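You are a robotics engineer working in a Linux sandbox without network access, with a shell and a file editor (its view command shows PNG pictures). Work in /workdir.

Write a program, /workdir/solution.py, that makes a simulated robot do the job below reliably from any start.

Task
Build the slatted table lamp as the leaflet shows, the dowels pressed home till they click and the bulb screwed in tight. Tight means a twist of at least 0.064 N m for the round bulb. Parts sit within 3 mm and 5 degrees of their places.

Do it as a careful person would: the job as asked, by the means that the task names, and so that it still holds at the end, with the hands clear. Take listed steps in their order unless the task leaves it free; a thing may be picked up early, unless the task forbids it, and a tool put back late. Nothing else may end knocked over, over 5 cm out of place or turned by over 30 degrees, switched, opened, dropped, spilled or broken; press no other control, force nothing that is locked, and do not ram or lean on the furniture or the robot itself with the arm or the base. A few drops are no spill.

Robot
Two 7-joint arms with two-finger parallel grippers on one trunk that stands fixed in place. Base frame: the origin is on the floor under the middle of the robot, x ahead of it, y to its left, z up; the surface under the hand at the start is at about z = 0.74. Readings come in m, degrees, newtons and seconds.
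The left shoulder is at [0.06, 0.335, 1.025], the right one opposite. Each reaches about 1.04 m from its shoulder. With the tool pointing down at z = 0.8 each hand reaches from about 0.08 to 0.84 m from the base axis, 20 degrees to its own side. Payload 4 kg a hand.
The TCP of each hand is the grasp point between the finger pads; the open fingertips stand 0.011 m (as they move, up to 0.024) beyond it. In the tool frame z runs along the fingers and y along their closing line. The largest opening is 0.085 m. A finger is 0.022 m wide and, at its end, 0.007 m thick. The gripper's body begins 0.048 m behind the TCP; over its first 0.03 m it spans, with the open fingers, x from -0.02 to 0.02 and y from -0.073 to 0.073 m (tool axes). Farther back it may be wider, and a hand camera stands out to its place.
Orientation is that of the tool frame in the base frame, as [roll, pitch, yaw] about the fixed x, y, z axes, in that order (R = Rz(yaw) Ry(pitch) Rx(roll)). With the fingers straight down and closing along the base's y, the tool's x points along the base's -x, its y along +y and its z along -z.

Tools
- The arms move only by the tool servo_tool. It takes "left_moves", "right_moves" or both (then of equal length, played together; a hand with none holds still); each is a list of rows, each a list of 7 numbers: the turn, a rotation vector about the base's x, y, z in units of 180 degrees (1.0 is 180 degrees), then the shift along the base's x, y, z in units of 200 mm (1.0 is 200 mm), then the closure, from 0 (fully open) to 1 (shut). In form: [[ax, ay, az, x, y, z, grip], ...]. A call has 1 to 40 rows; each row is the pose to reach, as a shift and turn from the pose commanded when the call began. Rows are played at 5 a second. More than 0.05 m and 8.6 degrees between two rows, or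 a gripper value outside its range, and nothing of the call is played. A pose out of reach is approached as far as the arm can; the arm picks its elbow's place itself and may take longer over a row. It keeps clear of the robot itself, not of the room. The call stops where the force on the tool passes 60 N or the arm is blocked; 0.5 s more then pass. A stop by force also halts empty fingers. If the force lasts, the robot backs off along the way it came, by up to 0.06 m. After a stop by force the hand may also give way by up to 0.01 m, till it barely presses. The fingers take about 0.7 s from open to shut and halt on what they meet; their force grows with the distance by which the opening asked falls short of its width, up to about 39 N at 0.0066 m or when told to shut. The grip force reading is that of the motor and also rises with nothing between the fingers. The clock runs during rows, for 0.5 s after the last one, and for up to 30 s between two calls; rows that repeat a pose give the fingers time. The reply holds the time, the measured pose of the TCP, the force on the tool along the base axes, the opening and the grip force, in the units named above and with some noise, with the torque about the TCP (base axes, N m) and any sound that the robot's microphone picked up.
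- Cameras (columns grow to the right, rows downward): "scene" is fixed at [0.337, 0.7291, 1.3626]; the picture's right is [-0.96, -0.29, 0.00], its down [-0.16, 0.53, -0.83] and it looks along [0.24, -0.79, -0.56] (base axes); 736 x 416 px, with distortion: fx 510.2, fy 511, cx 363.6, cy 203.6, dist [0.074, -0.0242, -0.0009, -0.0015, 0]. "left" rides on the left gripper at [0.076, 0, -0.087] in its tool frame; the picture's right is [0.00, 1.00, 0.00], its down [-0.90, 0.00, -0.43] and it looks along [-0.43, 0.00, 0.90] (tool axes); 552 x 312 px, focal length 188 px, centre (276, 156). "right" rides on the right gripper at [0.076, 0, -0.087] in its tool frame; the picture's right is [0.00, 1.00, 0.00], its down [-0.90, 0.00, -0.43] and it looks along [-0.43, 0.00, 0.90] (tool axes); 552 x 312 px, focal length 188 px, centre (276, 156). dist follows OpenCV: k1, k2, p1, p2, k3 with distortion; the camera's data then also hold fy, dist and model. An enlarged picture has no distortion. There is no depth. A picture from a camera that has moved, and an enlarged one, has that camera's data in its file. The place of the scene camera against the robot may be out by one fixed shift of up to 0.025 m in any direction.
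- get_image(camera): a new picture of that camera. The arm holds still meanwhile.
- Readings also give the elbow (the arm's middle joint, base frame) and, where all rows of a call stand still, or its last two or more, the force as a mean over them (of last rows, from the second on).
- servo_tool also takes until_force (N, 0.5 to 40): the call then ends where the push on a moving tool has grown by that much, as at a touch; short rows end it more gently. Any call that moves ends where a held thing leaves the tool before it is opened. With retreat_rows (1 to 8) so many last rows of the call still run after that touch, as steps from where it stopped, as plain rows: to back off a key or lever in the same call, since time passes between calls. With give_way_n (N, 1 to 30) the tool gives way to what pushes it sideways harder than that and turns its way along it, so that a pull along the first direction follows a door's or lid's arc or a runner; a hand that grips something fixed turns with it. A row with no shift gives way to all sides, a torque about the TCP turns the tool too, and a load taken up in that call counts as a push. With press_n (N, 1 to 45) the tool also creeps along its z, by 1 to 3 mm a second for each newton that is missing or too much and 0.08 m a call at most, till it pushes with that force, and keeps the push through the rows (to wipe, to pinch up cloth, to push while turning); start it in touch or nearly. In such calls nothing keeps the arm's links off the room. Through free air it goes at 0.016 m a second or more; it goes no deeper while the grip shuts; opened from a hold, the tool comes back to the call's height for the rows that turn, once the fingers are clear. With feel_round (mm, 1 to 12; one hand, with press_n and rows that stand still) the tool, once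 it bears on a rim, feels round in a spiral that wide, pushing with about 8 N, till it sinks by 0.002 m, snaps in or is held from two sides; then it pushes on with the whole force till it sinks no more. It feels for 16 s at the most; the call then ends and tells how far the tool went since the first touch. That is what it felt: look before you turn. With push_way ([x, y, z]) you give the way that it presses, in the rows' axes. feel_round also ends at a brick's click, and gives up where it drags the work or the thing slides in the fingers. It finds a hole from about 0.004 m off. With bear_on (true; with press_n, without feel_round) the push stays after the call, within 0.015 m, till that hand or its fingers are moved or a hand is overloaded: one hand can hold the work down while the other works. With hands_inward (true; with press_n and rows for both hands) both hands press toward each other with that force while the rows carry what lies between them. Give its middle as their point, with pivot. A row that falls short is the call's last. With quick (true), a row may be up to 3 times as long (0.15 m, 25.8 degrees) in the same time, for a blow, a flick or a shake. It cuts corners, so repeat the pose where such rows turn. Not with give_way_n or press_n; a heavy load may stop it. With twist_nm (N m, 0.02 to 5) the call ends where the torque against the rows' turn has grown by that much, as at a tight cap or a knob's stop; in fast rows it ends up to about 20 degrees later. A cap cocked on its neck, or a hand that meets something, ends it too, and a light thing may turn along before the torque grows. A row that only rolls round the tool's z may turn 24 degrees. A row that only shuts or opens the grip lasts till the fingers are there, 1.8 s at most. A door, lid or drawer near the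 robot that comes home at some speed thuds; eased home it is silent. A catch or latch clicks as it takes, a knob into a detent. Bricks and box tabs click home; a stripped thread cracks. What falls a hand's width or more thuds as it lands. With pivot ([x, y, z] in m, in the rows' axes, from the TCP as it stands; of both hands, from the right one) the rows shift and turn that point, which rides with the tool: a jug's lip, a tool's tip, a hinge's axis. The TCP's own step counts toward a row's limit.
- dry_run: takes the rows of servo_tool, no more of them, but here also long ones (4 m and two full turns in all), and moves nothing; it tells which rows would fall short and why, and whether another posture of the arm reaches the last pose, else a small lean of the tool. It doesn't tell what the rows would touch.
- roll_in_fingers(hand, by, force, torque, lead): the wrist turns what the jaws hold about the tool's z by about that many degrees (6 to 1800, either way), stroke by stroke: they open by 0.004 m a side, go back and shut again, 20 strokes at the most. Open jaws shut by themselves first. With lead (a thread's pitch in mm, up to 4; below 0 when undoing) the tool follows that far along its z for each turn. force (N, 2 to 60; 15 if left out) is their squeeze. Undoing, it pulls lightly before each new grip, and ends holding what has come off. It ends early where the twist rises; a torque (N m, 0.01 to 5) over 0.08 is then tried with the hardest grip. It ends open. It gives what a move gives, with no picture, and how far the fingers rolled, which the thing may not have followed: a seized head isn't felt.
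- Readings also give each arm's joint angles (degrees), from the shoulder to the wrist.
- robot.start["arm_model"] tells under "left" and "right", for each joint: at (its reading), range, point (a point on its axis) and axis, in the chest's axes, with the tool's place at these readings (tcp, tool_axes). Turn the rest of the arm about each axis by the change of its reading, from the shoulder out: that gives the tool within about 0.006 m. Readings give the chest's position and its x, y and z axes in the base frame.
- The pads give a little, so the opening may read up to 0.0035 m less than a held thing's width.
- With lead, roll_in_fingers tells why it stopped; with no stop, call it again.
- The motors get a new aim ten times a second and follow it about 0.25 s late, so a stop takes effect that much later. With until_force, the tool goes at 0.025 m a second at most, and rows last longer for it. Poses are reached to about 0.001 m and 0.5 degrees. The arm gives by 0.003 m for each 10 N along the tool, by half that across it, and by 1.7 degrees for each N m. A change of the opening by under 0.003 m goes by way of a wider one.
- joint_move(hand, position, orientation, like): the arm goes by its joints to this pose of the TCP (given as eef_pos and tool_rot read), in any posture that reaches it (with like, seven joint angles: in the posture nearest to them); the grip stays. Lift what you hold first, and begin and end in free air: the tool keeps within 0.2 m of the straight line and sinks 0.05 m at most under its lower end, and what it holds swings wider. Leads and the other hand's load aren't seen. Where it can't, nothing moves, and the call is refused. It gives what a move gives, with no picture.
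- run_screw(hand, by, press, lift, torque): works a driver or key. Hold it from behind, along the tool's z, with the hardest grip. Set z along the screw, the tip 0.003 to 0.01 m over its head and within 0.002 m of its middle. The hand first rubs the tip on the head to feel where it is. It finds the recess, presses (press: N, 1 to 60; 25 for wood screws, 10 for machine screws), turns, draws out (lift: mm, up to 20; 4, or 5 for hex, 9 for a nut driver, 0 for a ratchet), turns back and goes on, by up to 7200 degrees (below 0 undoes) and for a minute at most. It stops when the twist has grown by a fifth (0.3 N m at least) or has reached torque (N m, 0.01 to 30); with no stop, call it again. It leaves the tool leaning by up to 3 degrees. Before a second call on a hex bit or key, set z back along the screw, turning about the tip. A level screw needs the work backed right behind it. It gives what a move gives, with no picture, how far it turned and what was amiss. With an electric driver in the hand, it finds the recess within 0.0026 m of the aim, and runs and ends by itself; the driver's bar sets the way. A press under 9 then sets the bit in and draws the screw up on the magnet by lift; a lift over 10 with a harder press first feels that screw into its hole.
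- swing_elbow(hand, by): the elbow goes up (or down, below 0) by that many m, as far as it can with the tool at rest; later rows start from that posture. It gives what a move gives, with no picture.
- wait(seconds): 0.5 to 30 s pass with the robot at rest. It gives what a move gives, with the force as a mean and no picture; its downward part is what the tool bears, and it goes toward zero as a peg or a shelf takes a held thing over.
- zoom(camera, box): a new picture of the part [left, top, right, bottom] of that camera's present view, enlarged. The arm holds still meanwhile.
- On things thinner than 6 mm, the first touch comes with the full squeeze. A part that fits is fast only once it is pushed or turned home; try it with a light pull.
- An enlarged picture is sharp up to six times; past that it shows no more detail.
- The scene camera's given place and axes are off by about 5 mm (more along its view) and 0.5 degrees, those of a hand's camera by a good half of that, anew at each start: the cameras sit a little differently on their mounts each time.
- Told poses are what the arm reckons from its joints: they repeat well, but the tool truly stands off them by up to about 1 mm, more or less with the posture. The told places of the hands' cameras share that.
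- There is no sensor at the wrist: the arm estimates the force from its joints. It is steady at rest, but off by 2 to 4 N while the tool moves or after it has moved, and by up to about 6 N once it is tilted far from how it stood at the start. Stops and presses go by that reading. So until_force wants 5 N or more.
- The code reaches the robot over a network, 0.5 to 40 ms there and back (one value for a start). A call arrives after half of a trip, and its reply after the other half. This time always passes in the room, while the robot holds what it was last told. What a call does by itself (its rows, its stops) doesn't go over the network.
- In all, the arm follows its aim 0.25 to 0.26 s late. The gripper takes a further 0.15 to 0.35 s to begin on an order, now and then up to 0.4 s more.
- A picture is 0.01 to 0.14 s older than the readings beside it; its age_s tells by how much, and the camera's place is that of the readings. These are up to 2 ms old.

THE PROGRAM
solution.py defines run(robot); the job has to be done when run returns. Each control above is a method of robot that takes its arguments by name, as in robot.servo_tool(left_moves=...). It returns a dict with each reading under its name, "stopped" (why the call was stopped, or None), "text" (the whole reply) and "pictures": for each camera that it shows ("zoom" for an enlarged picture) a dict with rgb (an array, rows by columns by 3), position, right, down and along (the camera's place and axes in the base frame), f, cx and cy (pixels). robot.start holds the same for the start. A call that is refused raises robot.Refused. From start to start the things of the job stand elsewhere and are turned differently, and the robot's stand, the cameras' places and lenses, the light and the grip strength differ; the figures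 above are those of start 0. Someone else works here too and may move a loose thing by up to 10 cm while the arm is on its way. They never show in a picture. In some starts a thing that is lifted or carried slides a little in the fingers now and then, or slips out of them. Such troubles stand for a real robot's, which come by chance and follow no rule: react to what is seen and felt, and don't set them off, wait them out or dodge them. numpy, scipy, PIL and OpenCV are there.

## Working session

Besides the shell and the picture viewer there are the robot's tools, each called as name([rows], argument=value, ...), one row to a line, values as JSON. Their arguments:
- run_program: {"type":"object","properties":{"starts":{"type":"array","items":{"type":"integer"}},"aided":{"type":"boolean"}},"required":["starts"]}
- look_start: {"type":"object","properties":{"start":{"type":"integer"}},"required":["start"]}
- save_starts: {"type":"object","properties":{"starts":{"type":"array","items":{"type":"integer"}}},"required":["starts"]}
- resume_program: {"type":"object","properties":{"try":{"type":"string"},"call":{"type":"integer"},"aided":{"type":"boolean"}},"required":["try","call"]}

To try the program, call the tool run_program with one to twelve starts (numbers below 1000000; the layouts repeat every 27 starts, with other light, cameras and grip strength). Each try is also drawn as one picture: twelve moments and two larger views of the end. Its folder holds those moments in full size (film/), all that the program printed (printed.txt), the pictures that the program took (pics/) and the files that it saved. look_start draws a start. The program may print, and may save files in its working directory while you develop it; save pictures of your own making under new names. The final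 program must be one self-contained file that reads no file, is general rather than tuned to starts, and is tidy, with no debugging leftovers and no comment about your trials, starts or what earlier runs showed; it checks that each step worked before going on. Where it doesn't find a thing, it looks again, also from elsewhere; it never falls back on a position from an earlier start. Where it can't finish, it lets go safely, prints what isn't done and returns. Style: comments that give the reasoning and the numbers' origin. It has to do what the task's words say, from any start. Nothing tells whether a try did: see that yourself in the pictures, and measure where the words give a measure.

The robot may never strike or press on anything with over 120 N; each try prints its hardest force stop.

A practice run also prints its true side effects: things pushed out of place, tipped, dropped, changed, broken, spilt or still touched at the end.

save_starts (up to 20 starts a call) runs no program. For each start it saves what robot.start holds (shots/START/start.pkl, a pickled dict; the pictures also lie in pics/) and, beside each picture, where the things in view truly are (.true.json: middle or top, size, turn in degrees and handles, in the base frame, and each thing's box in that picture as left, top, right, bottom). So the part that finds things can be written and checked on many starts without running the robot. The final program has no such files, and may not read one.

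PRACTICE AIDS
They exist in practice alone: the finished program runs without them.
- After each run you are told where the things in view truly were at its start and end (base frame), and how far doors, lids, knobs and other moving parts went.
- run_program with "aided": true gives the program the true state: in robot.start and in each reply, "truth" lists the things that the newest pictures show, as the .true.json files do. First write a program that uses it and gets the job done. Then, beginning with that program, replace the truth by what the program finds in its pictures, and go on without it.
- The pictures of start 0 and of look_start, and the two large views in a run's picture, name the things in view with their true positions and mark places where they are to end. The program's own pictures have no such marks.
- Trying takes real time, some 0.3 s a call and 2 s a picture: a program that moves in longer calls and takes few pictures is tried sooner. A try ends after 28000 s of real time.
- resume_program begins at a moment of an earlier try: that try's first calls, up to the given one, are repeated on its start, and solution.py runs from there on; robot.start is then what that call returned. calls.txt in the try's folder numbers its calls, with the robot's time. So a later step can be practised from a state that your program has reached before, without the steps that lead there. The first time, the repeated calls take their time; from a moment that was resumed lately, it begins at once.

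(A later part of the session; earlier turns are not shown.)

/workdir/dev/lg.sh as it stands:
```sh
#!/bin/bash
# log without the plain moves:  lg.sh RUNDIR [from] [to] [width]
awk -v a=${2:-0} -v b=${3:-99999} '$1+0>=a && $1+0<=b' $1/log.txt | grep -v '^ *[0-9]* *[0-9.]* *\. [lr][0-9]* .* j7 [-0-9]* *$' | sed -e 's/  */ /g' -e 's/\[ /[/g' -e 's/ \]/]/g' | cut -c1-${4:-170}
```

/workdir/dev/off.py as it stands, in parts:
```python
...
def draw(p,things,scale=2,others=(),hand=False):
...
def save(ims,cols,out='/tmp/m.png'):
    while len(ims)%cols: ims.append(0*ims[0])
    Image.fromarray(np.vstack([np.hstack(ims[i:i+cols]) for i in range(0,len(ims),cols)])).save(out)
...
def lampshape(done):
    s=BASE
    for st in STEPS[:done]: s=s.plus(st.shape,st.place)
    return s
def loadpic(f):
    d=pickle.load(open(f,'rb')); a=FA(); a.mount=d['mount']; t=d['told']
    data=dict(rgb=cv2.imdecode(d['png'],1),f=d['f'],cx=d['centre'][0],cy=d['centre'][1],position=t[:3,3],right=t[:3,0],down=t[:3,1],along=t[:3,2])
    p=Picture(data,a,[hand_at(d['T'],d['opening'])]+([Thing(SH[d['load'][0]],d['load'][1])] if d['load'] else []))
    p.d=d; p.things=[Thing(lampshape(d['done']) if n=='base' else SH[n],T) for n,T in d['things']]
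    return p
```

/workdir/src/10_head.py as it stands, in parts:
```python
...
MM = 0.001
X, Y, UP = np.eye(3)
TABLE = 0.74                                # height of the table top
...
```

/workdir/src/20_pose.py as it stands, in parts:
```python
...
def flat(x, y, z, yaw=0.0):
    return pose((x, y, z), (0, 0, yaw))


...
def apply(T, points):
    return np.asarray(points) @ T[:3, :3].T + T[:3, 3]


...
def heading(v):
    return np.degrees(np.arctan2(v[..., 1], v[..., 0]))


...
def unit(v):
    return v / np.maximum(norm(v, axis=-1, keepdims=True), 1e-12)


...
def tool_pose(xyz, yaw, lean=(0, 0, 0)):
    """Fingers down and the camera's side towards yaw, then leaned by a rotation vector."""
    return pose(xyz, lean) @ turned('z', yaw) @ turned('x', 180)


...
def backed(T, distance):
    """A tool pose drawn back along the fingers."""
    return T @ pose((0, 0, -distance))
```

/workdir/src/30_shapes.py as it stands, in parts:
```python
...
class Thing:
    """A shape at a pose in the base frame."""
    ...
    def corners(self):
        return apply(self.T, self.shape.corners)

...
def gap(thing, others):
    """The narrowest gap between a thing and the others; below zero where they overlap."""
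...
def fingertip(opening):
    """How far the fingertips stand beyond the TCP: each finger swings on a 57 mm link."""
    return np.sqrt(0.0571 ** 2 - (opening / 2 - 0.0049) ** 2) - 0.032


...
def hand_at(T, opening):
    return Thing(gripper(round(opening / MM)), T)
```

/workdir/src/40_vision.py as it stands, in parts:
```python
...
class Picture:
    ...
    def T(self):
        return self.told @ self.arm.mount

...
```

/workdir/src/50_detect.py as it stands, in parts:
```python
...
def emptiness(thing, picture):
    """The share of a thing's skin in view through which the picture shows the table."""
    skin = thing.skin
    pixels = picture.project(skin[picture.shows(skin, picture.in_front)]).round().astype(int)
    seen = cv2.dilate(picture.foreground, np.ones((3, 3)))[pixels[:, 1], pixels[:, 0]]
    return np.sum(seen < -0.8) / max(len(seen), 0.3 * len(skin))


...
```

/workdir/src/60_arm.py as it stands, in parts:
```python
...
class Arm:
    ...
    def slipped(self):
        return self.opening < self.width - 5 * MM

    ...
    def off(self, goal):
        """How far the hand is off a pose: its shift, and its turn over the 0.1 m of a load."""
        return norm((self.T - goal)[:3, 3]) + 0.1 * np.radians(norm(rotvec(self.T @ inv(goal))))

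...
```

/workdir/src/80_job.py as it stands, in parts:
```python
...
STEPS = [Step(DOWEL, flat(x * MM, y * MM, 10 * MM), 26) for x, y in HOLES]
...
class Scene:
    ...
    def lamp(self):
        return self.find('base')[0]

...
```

```bash
cd /workdir && grep "measure_lamp\|lose base" runs/014_start88/log.txt | tail -8 | cut -c1-130; echo; for r in runs/01[1-4]_start*; do echo -n "$(basename $r):$(grep -c 'lose base' $r/log.txt) "; done; echo; cat src/50_detect.py
```

```text
 568 1215.1    FIT measure_lamp base share 0.84 n 325 moved [-0.2  0.2  0. ] [0.  0.  0.1] err [ 0.8 -0.4 -0. ] yaw 0.2 tilt 0.0/0
 636 1342.1    FIT measure_lamp base share 0.72 n 263 moved [-0.1 -0.6  0. ] [0. 0. 0.] err [ 0.6 -1.3 -0. ] yaw 0.0 tilt 0.0/0
 638 1343.4    FIT measure_lamp base share 0.74 n 259 moved [0.6 0.5 0. ] [ 0.   0.  -0.1] err [ 1.2 -0.8 -0. ] yaw -0.1 tilt 0.0/
 638 1343.4    > lose base[ 401. -100.  810.]
 647 1364.3    FIT measure_lamp base share 0.71 n 291 moved [-0.8 -0.9  0. ] [0.  0.  0.2] err [ 0.7 -1.2  0. ] yaw 0.0 tilt 0.0/0
 647 1364.3    > lose base[ 401. -100.  810.]
 660 1398.5   FIT measure_lamp base share 0.32 n 378 moved [  4.6 -11.3  -0. ] [ 0.   0.  -0.3] err [  6.1 -11.6  -0. ] yaw -0.4 t
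 660 1398.5   > lose base[ 406. -111.  810.]

011_start0:86 011_start1:1 011_start10:1 011_start11:3 011_start2:0 011_start3:1 011_start4:0 011_start5:0 011_start6:1 011_start7:1 011_start8:2 011_start9:2 012_start12:0 012_start13:1 012_start3:0 012_start5:0 012_start54:0 012_start55:0 012_start56:0 012_start58:0 012_start60:0 012_start61:0 012_start62:1 012_start64:0 013_start3:0 013_start5:0 013_start54:0 013_start55:0 013_start56:0 013_start60:0 013_start61:0 013_start62:0 013_start63:0 013_start65:0 013_start66:0 013_start67:0 014_start67:0 014_start81:0 014_start82:0 014_start83:0 014_start84:0 014_start85:0 014_start86:10 014_start87:114 014_start88:5 014_start89:102 014_start90:0 014_start91:0 
# ---------------------------------------------------------------- finding things on the table

CELL = 3 * MM
GRID = np.stack(np.meshgrid(*[np.arange(*span, CELL) for span in WORK_AREA], [0.0], indexing='ij'), -1)[:, :, 0]


def lying(shape, axis, angle):
    """The pose of a shape tipped over, resting on z = 0 with its middle over the origin."""
    tipped = Thing(shape, turned(axis, angle))
    return pose((*-tipped.middle[:2], -tipped.corners[:, 2].min())) @ tipped.T


# How each thing can rest, the heights (mm) at which it then fills its footprint, and the turn
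# after which it looks the same. The first posture is the one in which it is delivered.
# Big things come first, as small ones fit onto them too. A standing dowel has too small a
# footprint; it is looked for along the rack.
POSTURES = {
    'base': [(np.eye(4), (0, 26), 180)],
    'rack': [(np.eye(4), (0, 26), 180)],
    'frame': [(np.eye(4), (0, 18), 180)],
    'tube shade': [(np.eye(4), (0, 104), 0), (lying(TUBE, 'y', 90), (26,), 180)],
    'long slat': [(np.eye(4), (0, 22), 180), (lying(LONG, 'x', 90), (0, 22), 180)],
    'short slat': [(np.eye(4), (0, 22), 180), (lying(SHORT, 'x', 90), (0, 22), 180)],
    'bulb': [(np.eye(4), (52,), 0), (lying(BULB, 'y', 82), (18,), 360)],
    'dowel': [(pose((0, 0, 6 * MM)), None, 0), (lying(DOWEL, 'y', 90), (5,), 180)],
}


def unexplained(picture, known, value):
    """A picture's foreground, with this value wherever a known thing shows."""
    seen = picture.foreground.copy()
    for thing in known:
        for corners in thing.shape.solids:
            corners = apply(thing.T, corners)
            if picture.shows(corners).any():
                outline = cv2.convexHull(np.int32(picture.project(corners).clip(-3000, 3000).round()))
                cv2.polylines(cv2.fillConvexPoly(seen, outline, value), [outline], True, value, 3)
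    return seen


def plan_view(pictures, heights, known):
    """Per cell of the table: towards +1 if something fills it at all these heights, else -1.

    Where a known thing covers the view, that is weak evidence that nothing else is there.
    """
    total, weight = 0.0, 1e-3
    for picture in pictures:
        seen = unexplained(picture, known, -0.3)
        layers = [cv2.remap(seen, np.float32(picture.project(GRID + UP * (TABLE + h * MM))),
                            None, cv2.INTER_LINEAR) for h in heights]
        # Steep views count most: flat ones are coarse, and tall things cover much of them.
        steep = unit(picture.T[:3, 3] - GRID - UP * TABLE)[..., 2] ** 4
        total = total + steep * np.min(layers, 0)
        weight = weight + steep * np.abs(np.min(layers, 0))
    return np.float32(total / (weight + 0.05))


def footprint(thing):
    """The cells round the origin that a thing covers."""
    half = int(norm(thing.corners[:, :2], axis=1).max() / CELL) + 5
    mask = np.zeros((2 * half + 1,) * 2, np.uint8)
    for corners in thing.shape.solids:
        cells = apply(thing.T, corners)[:, 1::-1] / CELL * 8 + half * 8 + 3.5
        mask = np.maximum(mask, cv2.resize(cv2.fillConvexPoly(
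            np.zeros(np.multiply(mask.shape, 8), np.uint8), cv2.convexHull(np.int32(cells.round())), 255),
            mask.shape, interpolation=cv2.INTER_AREA))
    return np.float32(mask) / 255


def likely_places(shape, posture, pictures, known):
    """Where a footprint is filled and the 9 mm round it are bare table, the best first."""
    rest, heights, period = posture
    if shape.name == 'base':        # the lamp grows with each slat
        heights += (shape.edges[..., 2].max() / MM,)
    plan = plan_view(pictures, heights, known)
    yaws, scores = np.arange(0, period or 1, 5), []
    for yaw in yaws:
        core = footprint(Thing(shape, turned('z', yaw) @ rest))
        band = cv2.dilate(core, cv2.getStructuringElement(cv2.MORPH_ELLIPSE, (7, 7))) - core
        scores.append(cv2.filter2D(plan, -1, (core / core.sum() - band / band.sum()) / 2,
                                   borderType=cv2.BORDER_CONSTANT))
    best, turn = np.max(scores, 0), np.argmax(scores, 0)
    peaks = np.argwhere((best == cv2.dilate(best, np.ones((5, 5)))) & (best > 0.25))
    for cell in sorted(map(tuple, peaks), key=lambda cell: -best[cell]):
        yield Thing(shape, flat(*GRID[cell][:2], TABLE, yaws[turn[cell]]) @ rest)


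def emptiness(thing, picture):
    """The share of a thing's skin in view through which the picture shows the table."""
    skin = thing.skin
    pixels = picture.project(skin[picture.shows(skin, picture.in_front)]).round().astype(int)
    seen = cv2.dilate(picture.foreground, np.ones((3, 3)))[pixels[:, 1], pixels[:, 0]]
    return np.sum(seen < -0.8) / max(len(seen), 0.3 * len(skin))


def part_of_longer(thing, pictures, others, share):
    """Whether what was taken for a short slat is better explained as the end of a long one."""
    rivals = [Thing(LONG, thing.T @ pose(x * X)) for x in (-0.02, 0.02) if thing.shape is SHORT]
    return any(fit(rival, pictures, others, sliding(rival, 3)).share > share for rival in rivals)


def judge(thing, pictures, known):
    """Fit a guess to the two pictures that show it best; returns the evidence for it, or 0."""
    shown = {p: p.shows(thing.skin[::5], [*known, *p.in_front]).mean() for p in pictures}
    if max(shown.values()) < 0.5:
        return 0
    views = sorted(pictures, key=lambda p: shown[p] / norm(p.T[:3, 3] - thing.middle) ** 3)
    # The lamp has many edges that don't show, with the same wood on both sides; in return its
    # outline must be filled to the full.
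    reach, least, most = (20, 0.52, 0.03) if thing.name == 'base' and thing.shape is not BASE else (10, 0.68, 0.14)
    thing.T, share, count = fit(thing, views[-2:], known, sliding(thing, reach))
    real = (share > least and count > 12 and max(emptiness(thing, view) for view in views[-3:]) < most
            and not part_of_longer(thing, views[-2:], known, share))
    return (share - least + 0.05) ** 2 * count if real else 0


def overlap(a, b):
    """Whether the footprints of two things share more than rough fits may (150 mm2)."""
    outlines = [[cv2.convexHull(np.float32(apply(thing.T, corners)[:, :2] / MM))
                 for corners in thing.shape.solids] for thing in (a, b)]
    return any(cv2.intersectConvexConvex(p, q)[0] > 150 for p, q in product(*outlines))


def room_for(thing, known, clutter):
    """Things don't overlap, but for a standing dowel, which needs a hole on the rack's axis."""
    near = [k for k in known if norm(k.middle - thing.middle) < k.shape.radius + thing.shape.radius]
    if thing.shape is DOWEL and upright(thing):
        return gap(thing, [k for k in near if k.shape is not RACK]) > 10 * MM and any(
            (np.abs(apply(inv(k.T), thing.middle)[:2]) < (0.12, 0.008)).all()
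            for k in near if k.shape is RACK)
    return (not any(overlap(thing, k) for k in near)
            and (norm(clutter[:, :2] - thing.middle[:2], axis=1) > 9 * MM).all())


def discover(shapes, pictures, known, clutter):
    """Look in wide pictures for things of these shapes, beside those that are known.

    Fallen things are looked for only once the clutter is mapped, as it has look-alikes.
    """
    found = []
    for name, postures in POSTURES.items():
        wanted, guesses = [shape for shape in shapes if shape.name == name], []
        for posture in postures[:2 if len(clutter) else 1] if wanted else ():
            if posture[1] is None:
                guesses += [Thing(DOWEL, rack.T @ pose(x * X) @ posture[0]) for rack in known + found
                            if rack.shape is RACK for x in np.arange(-0.105, 0.11, 0.015)]
                continue
            places = likely_places(wanted[0], posture, pictures, known + found)
            guesses += islice((g for g in places if room_for(g, known + found, clutter)), 4 * len(wanted) + 22)
        if name == 'base':      # with an odd slat on it, the lamp is not the same turned round
            guesses += [Thing(guess.shape, guess.T @ turned('z', 180)) for guess in guesses]
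        # From afar a slat on its side looks much like an upright one, which is the likelier.
        merits = [judge(guess, pictures, known + found) * (1 if upright(guess) else 0.5)
                  for guess in guesses]
        for i in np.argsort(merits)[::-1]:
            if wanted and merits[i] > 0 and room_for(guesses[i], known + found, clutter):
                found.append(guesses[i])
                wanted.pop()
        if name == 'base' and wanted:       # its parts would be taken for loose ones
            break
    return found


def map_clutter(pictures, known):
    """Points that fill whatever is neither bare table nor a known thing.

    Its height can't be seen. The tallest such thing is the leaflet, which leans back from its
    foot, rising 1.3 mm per mm to 0.25 m; all clutter is taken to do so, from 20 mm on.
    """
    taken = cv2.morphologyEx(np.uint8(plan_view(pictures, (0,), known) > -0.05),
                             cv2.MORPH_OPEN, np.ones((5, 5)))
    depth = np.zeros(taken.shape)
    for row in range(1, len(taken)):
        depth[row] = taken[row] * (depth[row - 1] + CELL)
    cells, tops = GRID[::3, ::3][taken[::3, ::3] > 0], depth[::3, ::3][taken[::3, ::3] > 0]
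    tops = np.minimum(0.02 + 1.3 * tops, 0.25)
    return np.vstack([(cells + UP * (TABLE + tops - down)[:, None])[tops > down]
                      for down in np.arange(0, 0.25, 0.02)])


# ---------------------------------------------------------------- parts that fell onto others

def perched(thing):
    """Whether a thing rests otherwise than in one of its postures on the table."""
    return all(abs(thing.middle[2] - TABLE - apply(rest, thing.shape.middle)[2]) > 2 * MM
               for rest, _, _ in POSTURES[thing.name])


def carve(cells, pictures, known, clutter):
    """Per cell of a volume: the share of the pictures that show something unexplained there,
    or -1 where one shows the table through it or something else stands."""
    votes, empty = 0.0, np.pad(~inside(cells)[1:-1, 1:-1, 1:-1], 1, constant_values=True)
    for picture in pictures:
        seen = unexplained(picture, known, 0)
        for pixel in picture.project(clutter[picture.shows(clutter)]):      # 10 pixels are about 15 mm
            cv2.circle(seen, np.int32(pixel), 10, 0, -1)
        pixels = np.float32(picture.project(cells)).reshape(len(cells), -1, 2)
        sharp, grown = (cv2.remap(image, pixels, None, cv2.INTER_LINEAR).reshape(empty.shape)
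                        for image in (seen, cv2.dilate(seen, np.ones((3, 3)))))
        votes, empty = votes + sharp / len(pictures), empty | (grown < -0.8)
    rest = cells[~empty]
    taken = cKDTree(clutter).query(rest, distance_upper_bound=0.015)[0] < np.inf
    for thing in known:
        taken |= thing.distances(rest) < -1 * MM
    empty[~empty] = taken
    return np.where(empty, -1, votes)


def fillings(shape, cells, volume):
    """Poses in which a shape fills the volume best: random ones, improved by trial and error."""
    random = np.random.default_rng(0)
    body = random.uniform(shape.corners.min(0), shape.corners.max(0), (2000, 3))
    body = body[Thing(shape, np.eye(4)).distances(body) < 0][:100] - shape.middle
    seeds = cells[volume > 0.35]

    def score(middles, turns):
        points = middles[:, None] + body @ turns.as_matrix().transpose(0, 2, 1)
        index = np.clip((points - cells[0, 0, 0]) / CELL + 0.5, 0, np.array(volume.shape) - 1)
        # Seen from above, the space over a thing is hard to tell from it; but parts lie low.
        return volume[tuple(index.astype(int).transpose(2, 0, 1))].mean(1) - 3 * np.maximum(middles[:, 2] - TABLE - 0.03, 0)

    if not len(seeds):
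        return
    turns = Rotation.random(40000, random)
    middles = random.choice(seeds, len(turns)) - turns.apply(random.choice(body, len(turns)))
    best = score(middles, turns).argsort()[-40:]
    for spread in np.geomspace(12 * MM, 1 * MM, 30):
        middles, turns = np.repeat(middles[best], 60, 0), turns[np.repeat(best, 60)]
        # Steps are taken in the shape's own axes and a few at a time; the first stays put.
        steps = random.normal(0, spread, (40, 60, 6)) * (random.random((40, 60, 6)) < 0.4)
        steps[:, 0] = 0
        shifts, twists = np.hsplit(steps.reshape(-1, 6), 2)
        middles, turns = middles + turns.apply(shifts), turns * Rotation.from_rotvec(twists / body.std(0)[[1, 2, 0]].clip(0.02))
        scores = score(middles, turns)
        best = scores.reshape(40, 60).argmax(1) + 60 * np.arange(40)
    kept = []
    for i in best[scores[best].argsort()[::-1]]:
        if scores[i] > 0.1 and all(norm(middles[i] - middle) > 8 * MM for middle in kept):
            kept.append(middles[i])
            yield pose(middles[i], turns[i].as_rotvec(degrees=True)) @ pose(-shape.middle)


def fit_freely(thing, pictures, known):
    """Fit a thing in all its freedoms, searching the shifts and the turns by turns."""
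    for wide, far in (('xyz', 5), ('XYZ', 15), ('xyz', 5), ('XYZ', 5)):
        reach = {axis: far if axis in wide else 1.5 for axis in 'xyzXYZ'[:5 if thing.shape in ROUND else 6]}
        found = fit(thing, pictures, known, freedoms(thing.T @ pose(thing.shape.middle), thing.shape.radius, **reach))
        thing = Thing(thing.shape, found.T)
    return found


def find_perched(shape, spot, pictures, known, clutter):
    """Look for a part in any attitude within 0.2 m of a spot, in pictures from several sides."""
    across, heights = np.arange(-0.2, 0.2, CELL), np.arange(-CELL, 0.18, CELL)
    cells = np.stack(np.meshgrid(spot[0] + across, spot[1] + across, TABLE + heights, indexing='ij'), -1)
    fits = []
    for T in islice(fillings(shape, cells, carve(cells, pictures, known, clutter)), 6):
        guesses = [T]
        if shape in (LONG, SHORT):      # its outline hardly tells which way its holes point
            level = np.degrees(np.arctan2(T[2, 1], T[2, 2]))
            guesses = [T @ pose(shape.middle, (roll - level) * X) @ pose(-shape.middle) for roll in range(0, 180, 15)]
            guesses.sort(key=lambda T: -fit(Thing(shape, T), pictures, known, sliding(Thing(shape, T), 3)).share)
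        fits += [fit_freely(Thing(shape, guess), pictures, known) for guess in guesses[:3]]

    def merit(found):
        thing = Thing(shape, found.T)
        real = thing.corners[:, 2].min() > TABLE - 4 * MM and gap(thing, known) > -4 * MM
        return real * found.share ** 4 * found.count * (max(emptiness(thing, p) for p in pictures) < 0.12)

    best = max(fits, key=merit, default=None)
    for _ in range(3 * bool(fits)):     # long edges don't tell how far along them a part lies
        length = 0.012 * (UP if shape in ROUND else X)
        best = max([best] + [fit_freely(Thing(shape, best.T @ pose(side * length)), pictures, known)
                             for side in (-1, 1)], key=merit)
    return Thing(shape, best.T) if best and best.share > 0.7 and merit(best) > 12 else None
```

```bash
cd /workdir && cat > /tmp/f2.py <<'E'
exec(open('/workdir/dev/off.py').read())
ims=[]
for a in sys.argv[1:]:
    run,n=a.split(':'); p=loadpic(f'/workdir/runs/{run}/p{int(n):04d}.pkl')
    k=700/p.size[0]; l=[t for t in p.things if t.name=='base']
    print(a,[emptiness(t,p) for t in l])
    ims.append(draw(p,l,k)); ims.append(cv2.resize(np.uint8(np.dstack([p.foreground*127+128]*3)),ims[-1].shape[1::-1]))
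save(ims,2)
E
python3 /tmp/f2.py 014_start88:647 014_start88:658 014_start88:664
```

```text
014_start88:647 [np.float64(0.04283887468030691)]
014_start88:658 [np.float64(0.0028971511347175277)]
014_start88:664 []
```

View /tmp/m.png

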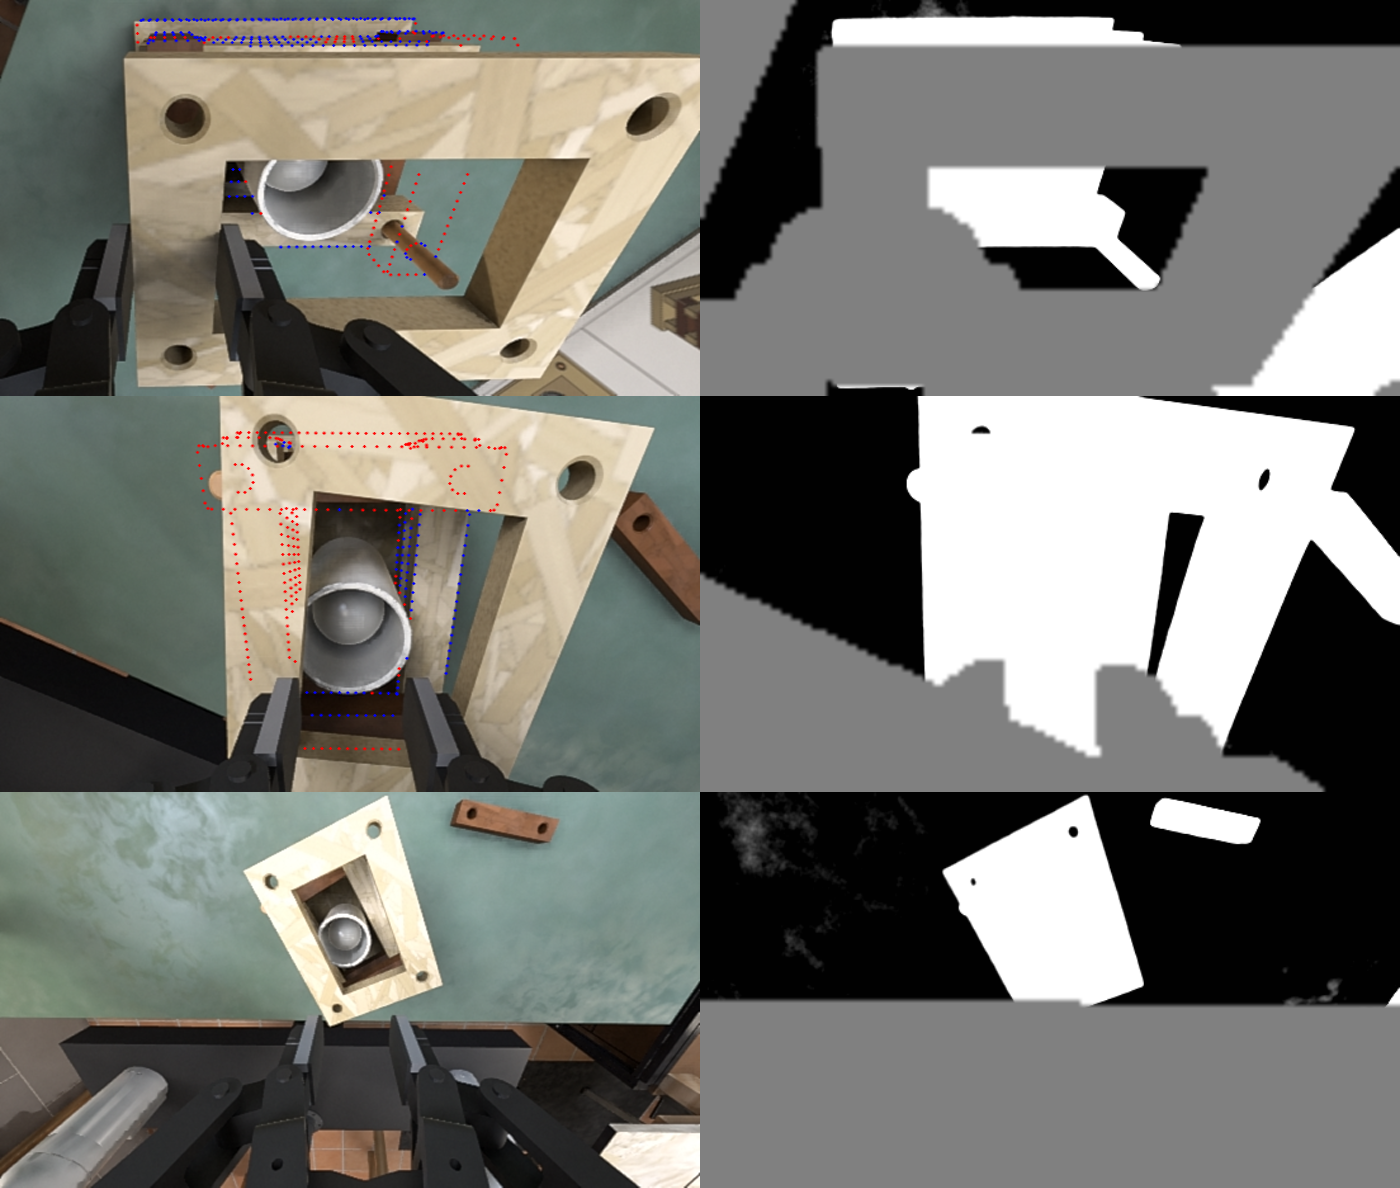

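```bash
cd /workdir && bash dev/lg.sh runs/014_start88 585 623 150 | grep -v "genexpr\|fit_freely\|seek_perched " | head -50; ls runs/014_start88/p0{59,60,61,62}* | tr '\n' ' '
```

```text
 587 1248.1 > insert short slat [65. 0. 92.]y90 0.0600
 588 1250.2 INJECTED DROP short slat
 591 1256.7 !! Trouble the short slat slipped out of the fingers
 591 1256.7 > recover
 592 1258.2 > lose short slat[487. -158. 911.]
 593 1259.6 > inspect short slat
 595 1261.5 FIT inspect base share 0.82 n 520 moved [-0.5 -0. 0.] [0. 0. 0.2] err [0.3 -0.5 -0.] yaw 0.2 tilt 0.0/0
 595 1261.5 FIT inspect short slat share 0.35 n 72 moved [-1.9 0.1 -0.] [-0.1 -0.5 0.9] err [-3.5 -0.7 44.] yaw 1.1 tilt 0.5/0
 595 1261.5 FIT inspect short slat share 0.42 n 76 moved [0.2 -0.3 5.8] [0. 0.1 -0.2] err [-1.4 -1. 65.8] yaw -0.0 tilt 0.1/0
 595 1261.5 FIT inspect short slat share 0.62 n 73 moved [-0.2 -0.2 -18.5] [-0.1 -0.2 -0.2] err [-1.7 -0.9 71.5] yaw 0.1 tilt 0.2/0
 595 1261.5 < inspect 0.0275 cpu 0.2
 595 1261.5 > push_home short slat 0.0275
 598 1266.1 . r5u6 [445.2 -47.9 911.6] [180. -0. 120.] F [0.5 0.2 1.5] w0.0 j1 18 j2 33 j7 70 
 599 1270.8 . r21u12 [445.7 -47.9 874.9] [-180. 0. 120.] F [0.5 0.6 0.9] w0.0 j1 20 j2 36 j7 68 
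 604 1278.1 . r6u6 [467.9 -86.3 911.1] [180. 0. 121.] F [0.4 0.3 -0.6] w0.0 j1 13 j2 33 j7 75 
 605 1282.8 . r21u12 [467. -85.4 874.5] [180. 0. 120.] F [1.7 0. 0.5] w0.0 j1 14 j2 36 j7 73 
 606 1284.1 > inspect short slat
 609 1287.0 FIT inspect base share 0.86 n 485 moved [0.4 -0.2 0.] [0. 0. -0.1] err [0.6 -0.7 -0.] yaw 0.1 tilt 0.0/0
 609 1287.0 FIT inspect short slat share 0.45 n 49 moved [-0.9 -0.5 -0.] [1.5 0.5 0.1] err [-2.1 -1.6 44.] yaw 0.1 tilt 1.6/0
 609 1287.0 FIT inspect short slat share 0.58 n 48 moved [-0.9 -0.6 9.4] [0. -0.5 -0.9] err [-2. -1.7 69.4] yaw -0.9 tilt 0.5/0
 609 1287.0 FIT inspect short slat share 0.78 n 54 moved [-0.9 -0.6 -20.5] [0. -0.4 -1.] err [-2. -1.8 69.5] yaw -0.9 tilt 0.4/0
 609 1287.0 < inspect 0.0255 cpu 0.2
 609 1287.0 > push_home short slat 0.0255
 612 1291.4 . r6u6 [445.7 -48.2 909.5] [180. -0. 120.] F [0.5 -1.7 0.5] w0.0 j1 18 j2 33 j7 69 
 613 1295.9 . r20u12 [445.9 -48.1 875.1] [180. -0. 120.] F [1.1 0.6 2.1] w0.0 j1 19 j2 36 j7 68 
 618 1303.2 . r6u6 [468. -86. 909.6] [180. -0. 120.] F [1.9 1.1 -0.2] w0.0 j1 13 j2 33 j7 75 
 619 1307.7 . r20u12 [467.9 -86. 874.8] [-180. -0. 120.] F [-0.5 0.9 1.3] w0.0 j1 14 j2 36 j7 73 
 620 1309.0 > inspect short slat
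 623 1311.9 FIT inspect base share 0.88 n 486 moved [0.1 -0. 0.] [0. 0. -0.1] err [0.7 -0.7 -0.] yaw -0.0 tilt 0.0/0
 623 1311.9 FIT inspect short slat share 0.68 n 50 moved [1.1 0.8 0.] [0.3 0.8 0.4] err [0.1 -0.5 44.] yaw 0.4 tilt 0.8/0
 623 1311.9 FIT inspect short slat share 0.60 n 48 moved [-0.8 -0.5 7.1] [-0.2 -0.5 -0.9] err [-1.8 -1.7 67.1] yaw -0.9 tilt 0.5/0
 623 1311.9 FIT inspect short slat share 0.78 n 54 moved [-1.1 -0.5 -20.8] [-0.1 -0.5 -1.] err [-2.1 -1.8 69.2] yaw -1.0 tilt 0.5/0
 623 1311.9 < inspect 0.0000 cpu 0.2
 623 1311.9 ===== STEP 14 frame
 623 1311.9 > bring frame
 623 1311.9 > seek_strays
 623 1311.9 > pick right frame at [765.3 -431.5 749.] grip [68. -0. 27.9] lean 0/0 yaw 0/120 spare 14
runs/014_start88/p0595.pkl runs/014_start88/p0609.pkl runs/014_start88/p0623.pkl runs/014_start88/p0625.pkl runs/014_start88/p0627.pkl runs/014_start88/p0629.pkl ls: cannot access 'runs/014_start88/p061*': No such file or directory
```

```bash
cd /workdir && cat > /tmp/sl.py <<'E'
import glob,re
n=0
for f in sorted(glob.glob('/workdir/runs/0[01]*_start*/log.txt')):
    L=open(f).read().splitlines(); n+=1
    for i,l in enumerate(L):
        if 'slipped out' in l and '!!' in l and not any('INJECT' in k for k in L[max(0,i-6):i]):
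            j=max(k for k in range(i) if '> pick' in L[k])
            moves=[k for k in L[j:i] if re.search(r'\. [lr]\d',k)]
            g=max([k for k in range(len(moves)) if 'u6' in moves[k] and k<8] or [0])
            ctx=[k for k in L[j:i] if re.search(r'> (insert|put_down)',k)]
            t0=float(moves[min(g+1,len(moves)-1)].split()[1])
            pos=lambda m: re.search(r'\[(.*?)\]',m).group(1).split()
            print(f.split('/')[-2],re.sub(r'.*the (.*) slipped.*',r'\1',l),'dt %.0f'%(float(l.split()[1])-t0),'moves',len(moves)-g-2,pos(moves[-2]),'->',pos(moves[-1]),re.search(r'\. (\S+)',moves[-1]).group(1),re.findall(r'row \d+',moves[-1]),ctx[-1].split()[3] if ctx else '')
print(n)
E
python3 /tmp/sl.py
```

```text
010_start10 short slat dt 8 moves 4 ['418.9', '39.2', '928.4'] -> ['380.2', '-179.7', '928.'] r11 [] put_down
011_start10 short slat dt 7 moves 5 ['418.8', '38.9', '797.9'] -> ['419.', '39.1', '928.5'] r8 ['row 8'] put_down
011_start3 dowel dt 6 moves 4 ['768.2', '309.8', '869.7'] -> ['767.8', '309.6', '900.5'] l5 [] 
011_start3 short slat dt 4 moves 2 ['480.2', '-141.5', '797.9'] -> ['480.3', '-142.1', '929.4'] r8 ['row 8'] insert
012_start55 long slat dt 2 moves 1 ['361.5', '162.8', '768.5'] -> ['361.5', '162.7', '798.'] r5 [] 
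012_start62 base dt 4 moves 2 ['623.7', '-72.3', '829.2'] -> ['623.8', '-72.1', '962.'] r8 ['row 8'] put_down
012_start62 dowel dt 10 moves 6 ['659.9', '279.8', '1024.1'] -> ['579.7', '147.8', '1024.9'] l14 ['row 8'] insert
013_start55 long slat dt 13 moves 4 ['501.5', '320.3', '928.5'] -> ['502.5', '319.7', '817.9'] l29u6 ['row 25'] put_down
013_start66 dowel dt 1 moves 1 ['421.7', '360.9', '769.7'] -> ['421.5', '360.6', '778.4'] l5 ['row 3'] 
014_start84 short slat dt 4 moves 2 ['480.6', '-142.7', '768.7'] -> ['480.4', '-142.9', '798.'] r5 ['row 5'] 
014_start88 base dt 2 moves 1 ['578.8', '-61.4', '799.9'] -> ['579.2', '-61.7', '830.3'] r5 ['row 5'] 
014_start88 frame dt 53 moves 14 ['389.6', '-250.7', '1033.2'] -> ['344.4', '-135.4', '940.7'] r28 ['row 25'] insert
53
```

```bash
cd /workdir && cat > /tmp/ph.py <<'E'
exec(open('/workdir/dev/off.py').read())
for k in (0,5,7,9,11,13,14):
    step=STEPS[k]; lamp=Thing(lampshape(k),flat(0,0,TABLE)); part=Thing(step.shape,lamp.T@step.place); top=part.corners[:,2].max()
    outward = np.cross(UP, unit(step.place[:3, 3] * (1, 1, 0)))
    print(k,step.shape.name)
    for x in {'dowel': (0,), 'tube shade': (26,), 'long slat': (46,42,40,36, 22,0), 'short slat': (22, 12, 0), 'frame': (68,)}[part.name]:
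        print('  ',x,[[round(1000*gap(hand_at(backed(tool_pose((*apply(part.T,x*MM*X)[:2],top),heading(part.T[:3,0])+turn,lean*outward),fingertip(0)),0),[lamp]),1) for lean in (0,6,12,24)] for turn in (0,90,180,270)])
E
python3 /tmp/ph.py | sed 's/np.float64(\([^)]*\))/\1/g'
```

```text
0 dowel
   0 [[70.0, 70.0, 70.0, 70.0], [70.0, 70.0, 70.0, 70.0], [70.0, 70.0, 70.0, 70.0], [70.0, 70.0, 70.0, 70.0]]
5 tube shade
   26 [[23.1, 23.1, 23.1, 23.1], [24.2, 24.2, 24.2, 24.2], [23.1, 23.1, 23.1, 23.1], [24.2, 24.2, 24.2, 24.2]]
7 long slat
   46 [[-3.8, -4.4, -4.5, -0.5], [-15.2, -11.5, -6.8, 1.5], [-3.8, -4.4, -4.5, -0.5], [-15.2, -11.5, -6.8, 1.5]]
   42 [[-0.4, -0.5, -0.5, 1.3], [-13.3, -11.9, -6.8, 1.1], [-0.4, -0.5, -0.5, 1.3], [-13.3, -11.9, -6.8, 1.1]]
   40 [[-1.5, -1.1, 1.3, 2.7], [-13.3, -12.0, -6.8, 1.3], [-1.5, -1.1, 1.3, 2.7], [-13.3, -12.0, -6.8, 1.3]]
   36 [[-5.5, -5.0, -1.7, 5.7], [-13.4, -11.5, -5.8, 1.3], [-5.5, -5.0, -1.7, 5.7], [-13.4, -11.5, -5.8, 1.3]]
   22 [[-17.8, -13.6, -9.2, 3.4], [-13.5, -9.9, -4.7, 5.6], [-17.8, -13.6, -9.2, 3.4], [-13.5, -9.9, -4.7, 5.6]]
   0 [[-14.1, -13.3, -13.5, 2.5], [-3.4, -3.1, 0.6, 6.6], [-14.1, -13.3, -13.5, 2.5], [-3.4, -3.1, 0.6, 6.6]]
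9 short slat
   22 [[-0.4, -0.5, -0.3, 1.3], [-12.5, -11.8, -7.3, 1.1], [-0.4, -0.5, -0.3, 1.3], [-12.5, -11.8, -7.3, 1.1]]
   12 [[-1.5, 4.3, 9.6, 9.7], [-12.5, -10.4, -5.5, 2.3], [-1.5, 4.3, 9.6, 9.7], [-12.5, -10.4, -5.5, 2.3]]
   0 [[-1.8, 5.6, 11.9, 21.7], [-4.8, -4.6, -2.7, 6.2], [-1.8, 5.6, 11.9, 21.7], [-4.8, -4.6, -2.7, 6.2]]
11 long slat
   46 [[-3.8, -4.3, -4.3, -0.5], [-3.0, -3.1, -2.7, 1.0], [-3.8, -4.3, -4.3, -0.5], [-3.0, -3.1, -2.7, 1.0]]
   42 [[-0.4, -0.3, -0.3, 1.0], [-3.0, -3.1, -2.7, 1.0], [-0.4, -0.3, -0.3, 1.0], [-3.0, -3.1, -2.7, 1.0]]
   40 [[1.6, 1.7, 1.7, 2.2], [-3.0, -3.1, -2.7, 1.0], [1.6, 1.7, 1.7, 2.2], [-3.0, -3.1, -2.7, 1.0]]
   36 [[5.6, 5.7, 5.6, 5.7], [-3.0, -2.9, -2.3, 1.0], [5.6, 5.7, 5.6, 5.7], [-3.0, -2.9, -2.3, 1.0]]
   22 [[5.2, 7.2, 8.3, 11.0], [2.0, 4.1, 6.9, 8.5], [5.2, 7.2, 8.3, 11.0], [2.0, 4.1, 6.9, 8.5]]
   0 [[5.0, 6.1, 7.3, 10.1], [2.0, 3.8, 6.3, 6.8], [5.0, 6.1, 7.3, 10.1], [2.0, 3.8, 6.3, 6.8]]
13 short slat
   22 [[7.9, 7.9, 7.9, 7.9], [5.9, 6.1, 6.2, 6.1], [7.9, 7.9, 7.9, 7.9], [5.9, 6.1, 6.0, 6.1]]
   12 [[14.0, 13.8, 13.8, 14.8], [15.9, 16.0, 16.1, 16.0], [14.0, 13.8, 13.8, 14.8], [15.9, 16.0, 16.0, 16.0]]
   0 [[21.7, 21.7, 21.7, 21.7], [23.1, 23.1, 23.3, 22.2], [21.7, 21.7, 21.7, 21.7], [23.1, 23.1, 23.3, 22.2]]
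14 frame
   68 [[18.0, 18.0, 18.0, 18.0], [18.0, 18.0, 18.0, 18.0], [18.0, 18.0, 18.0, 18.0], [18.0, 18.0, 18.0, 18.0]]
```

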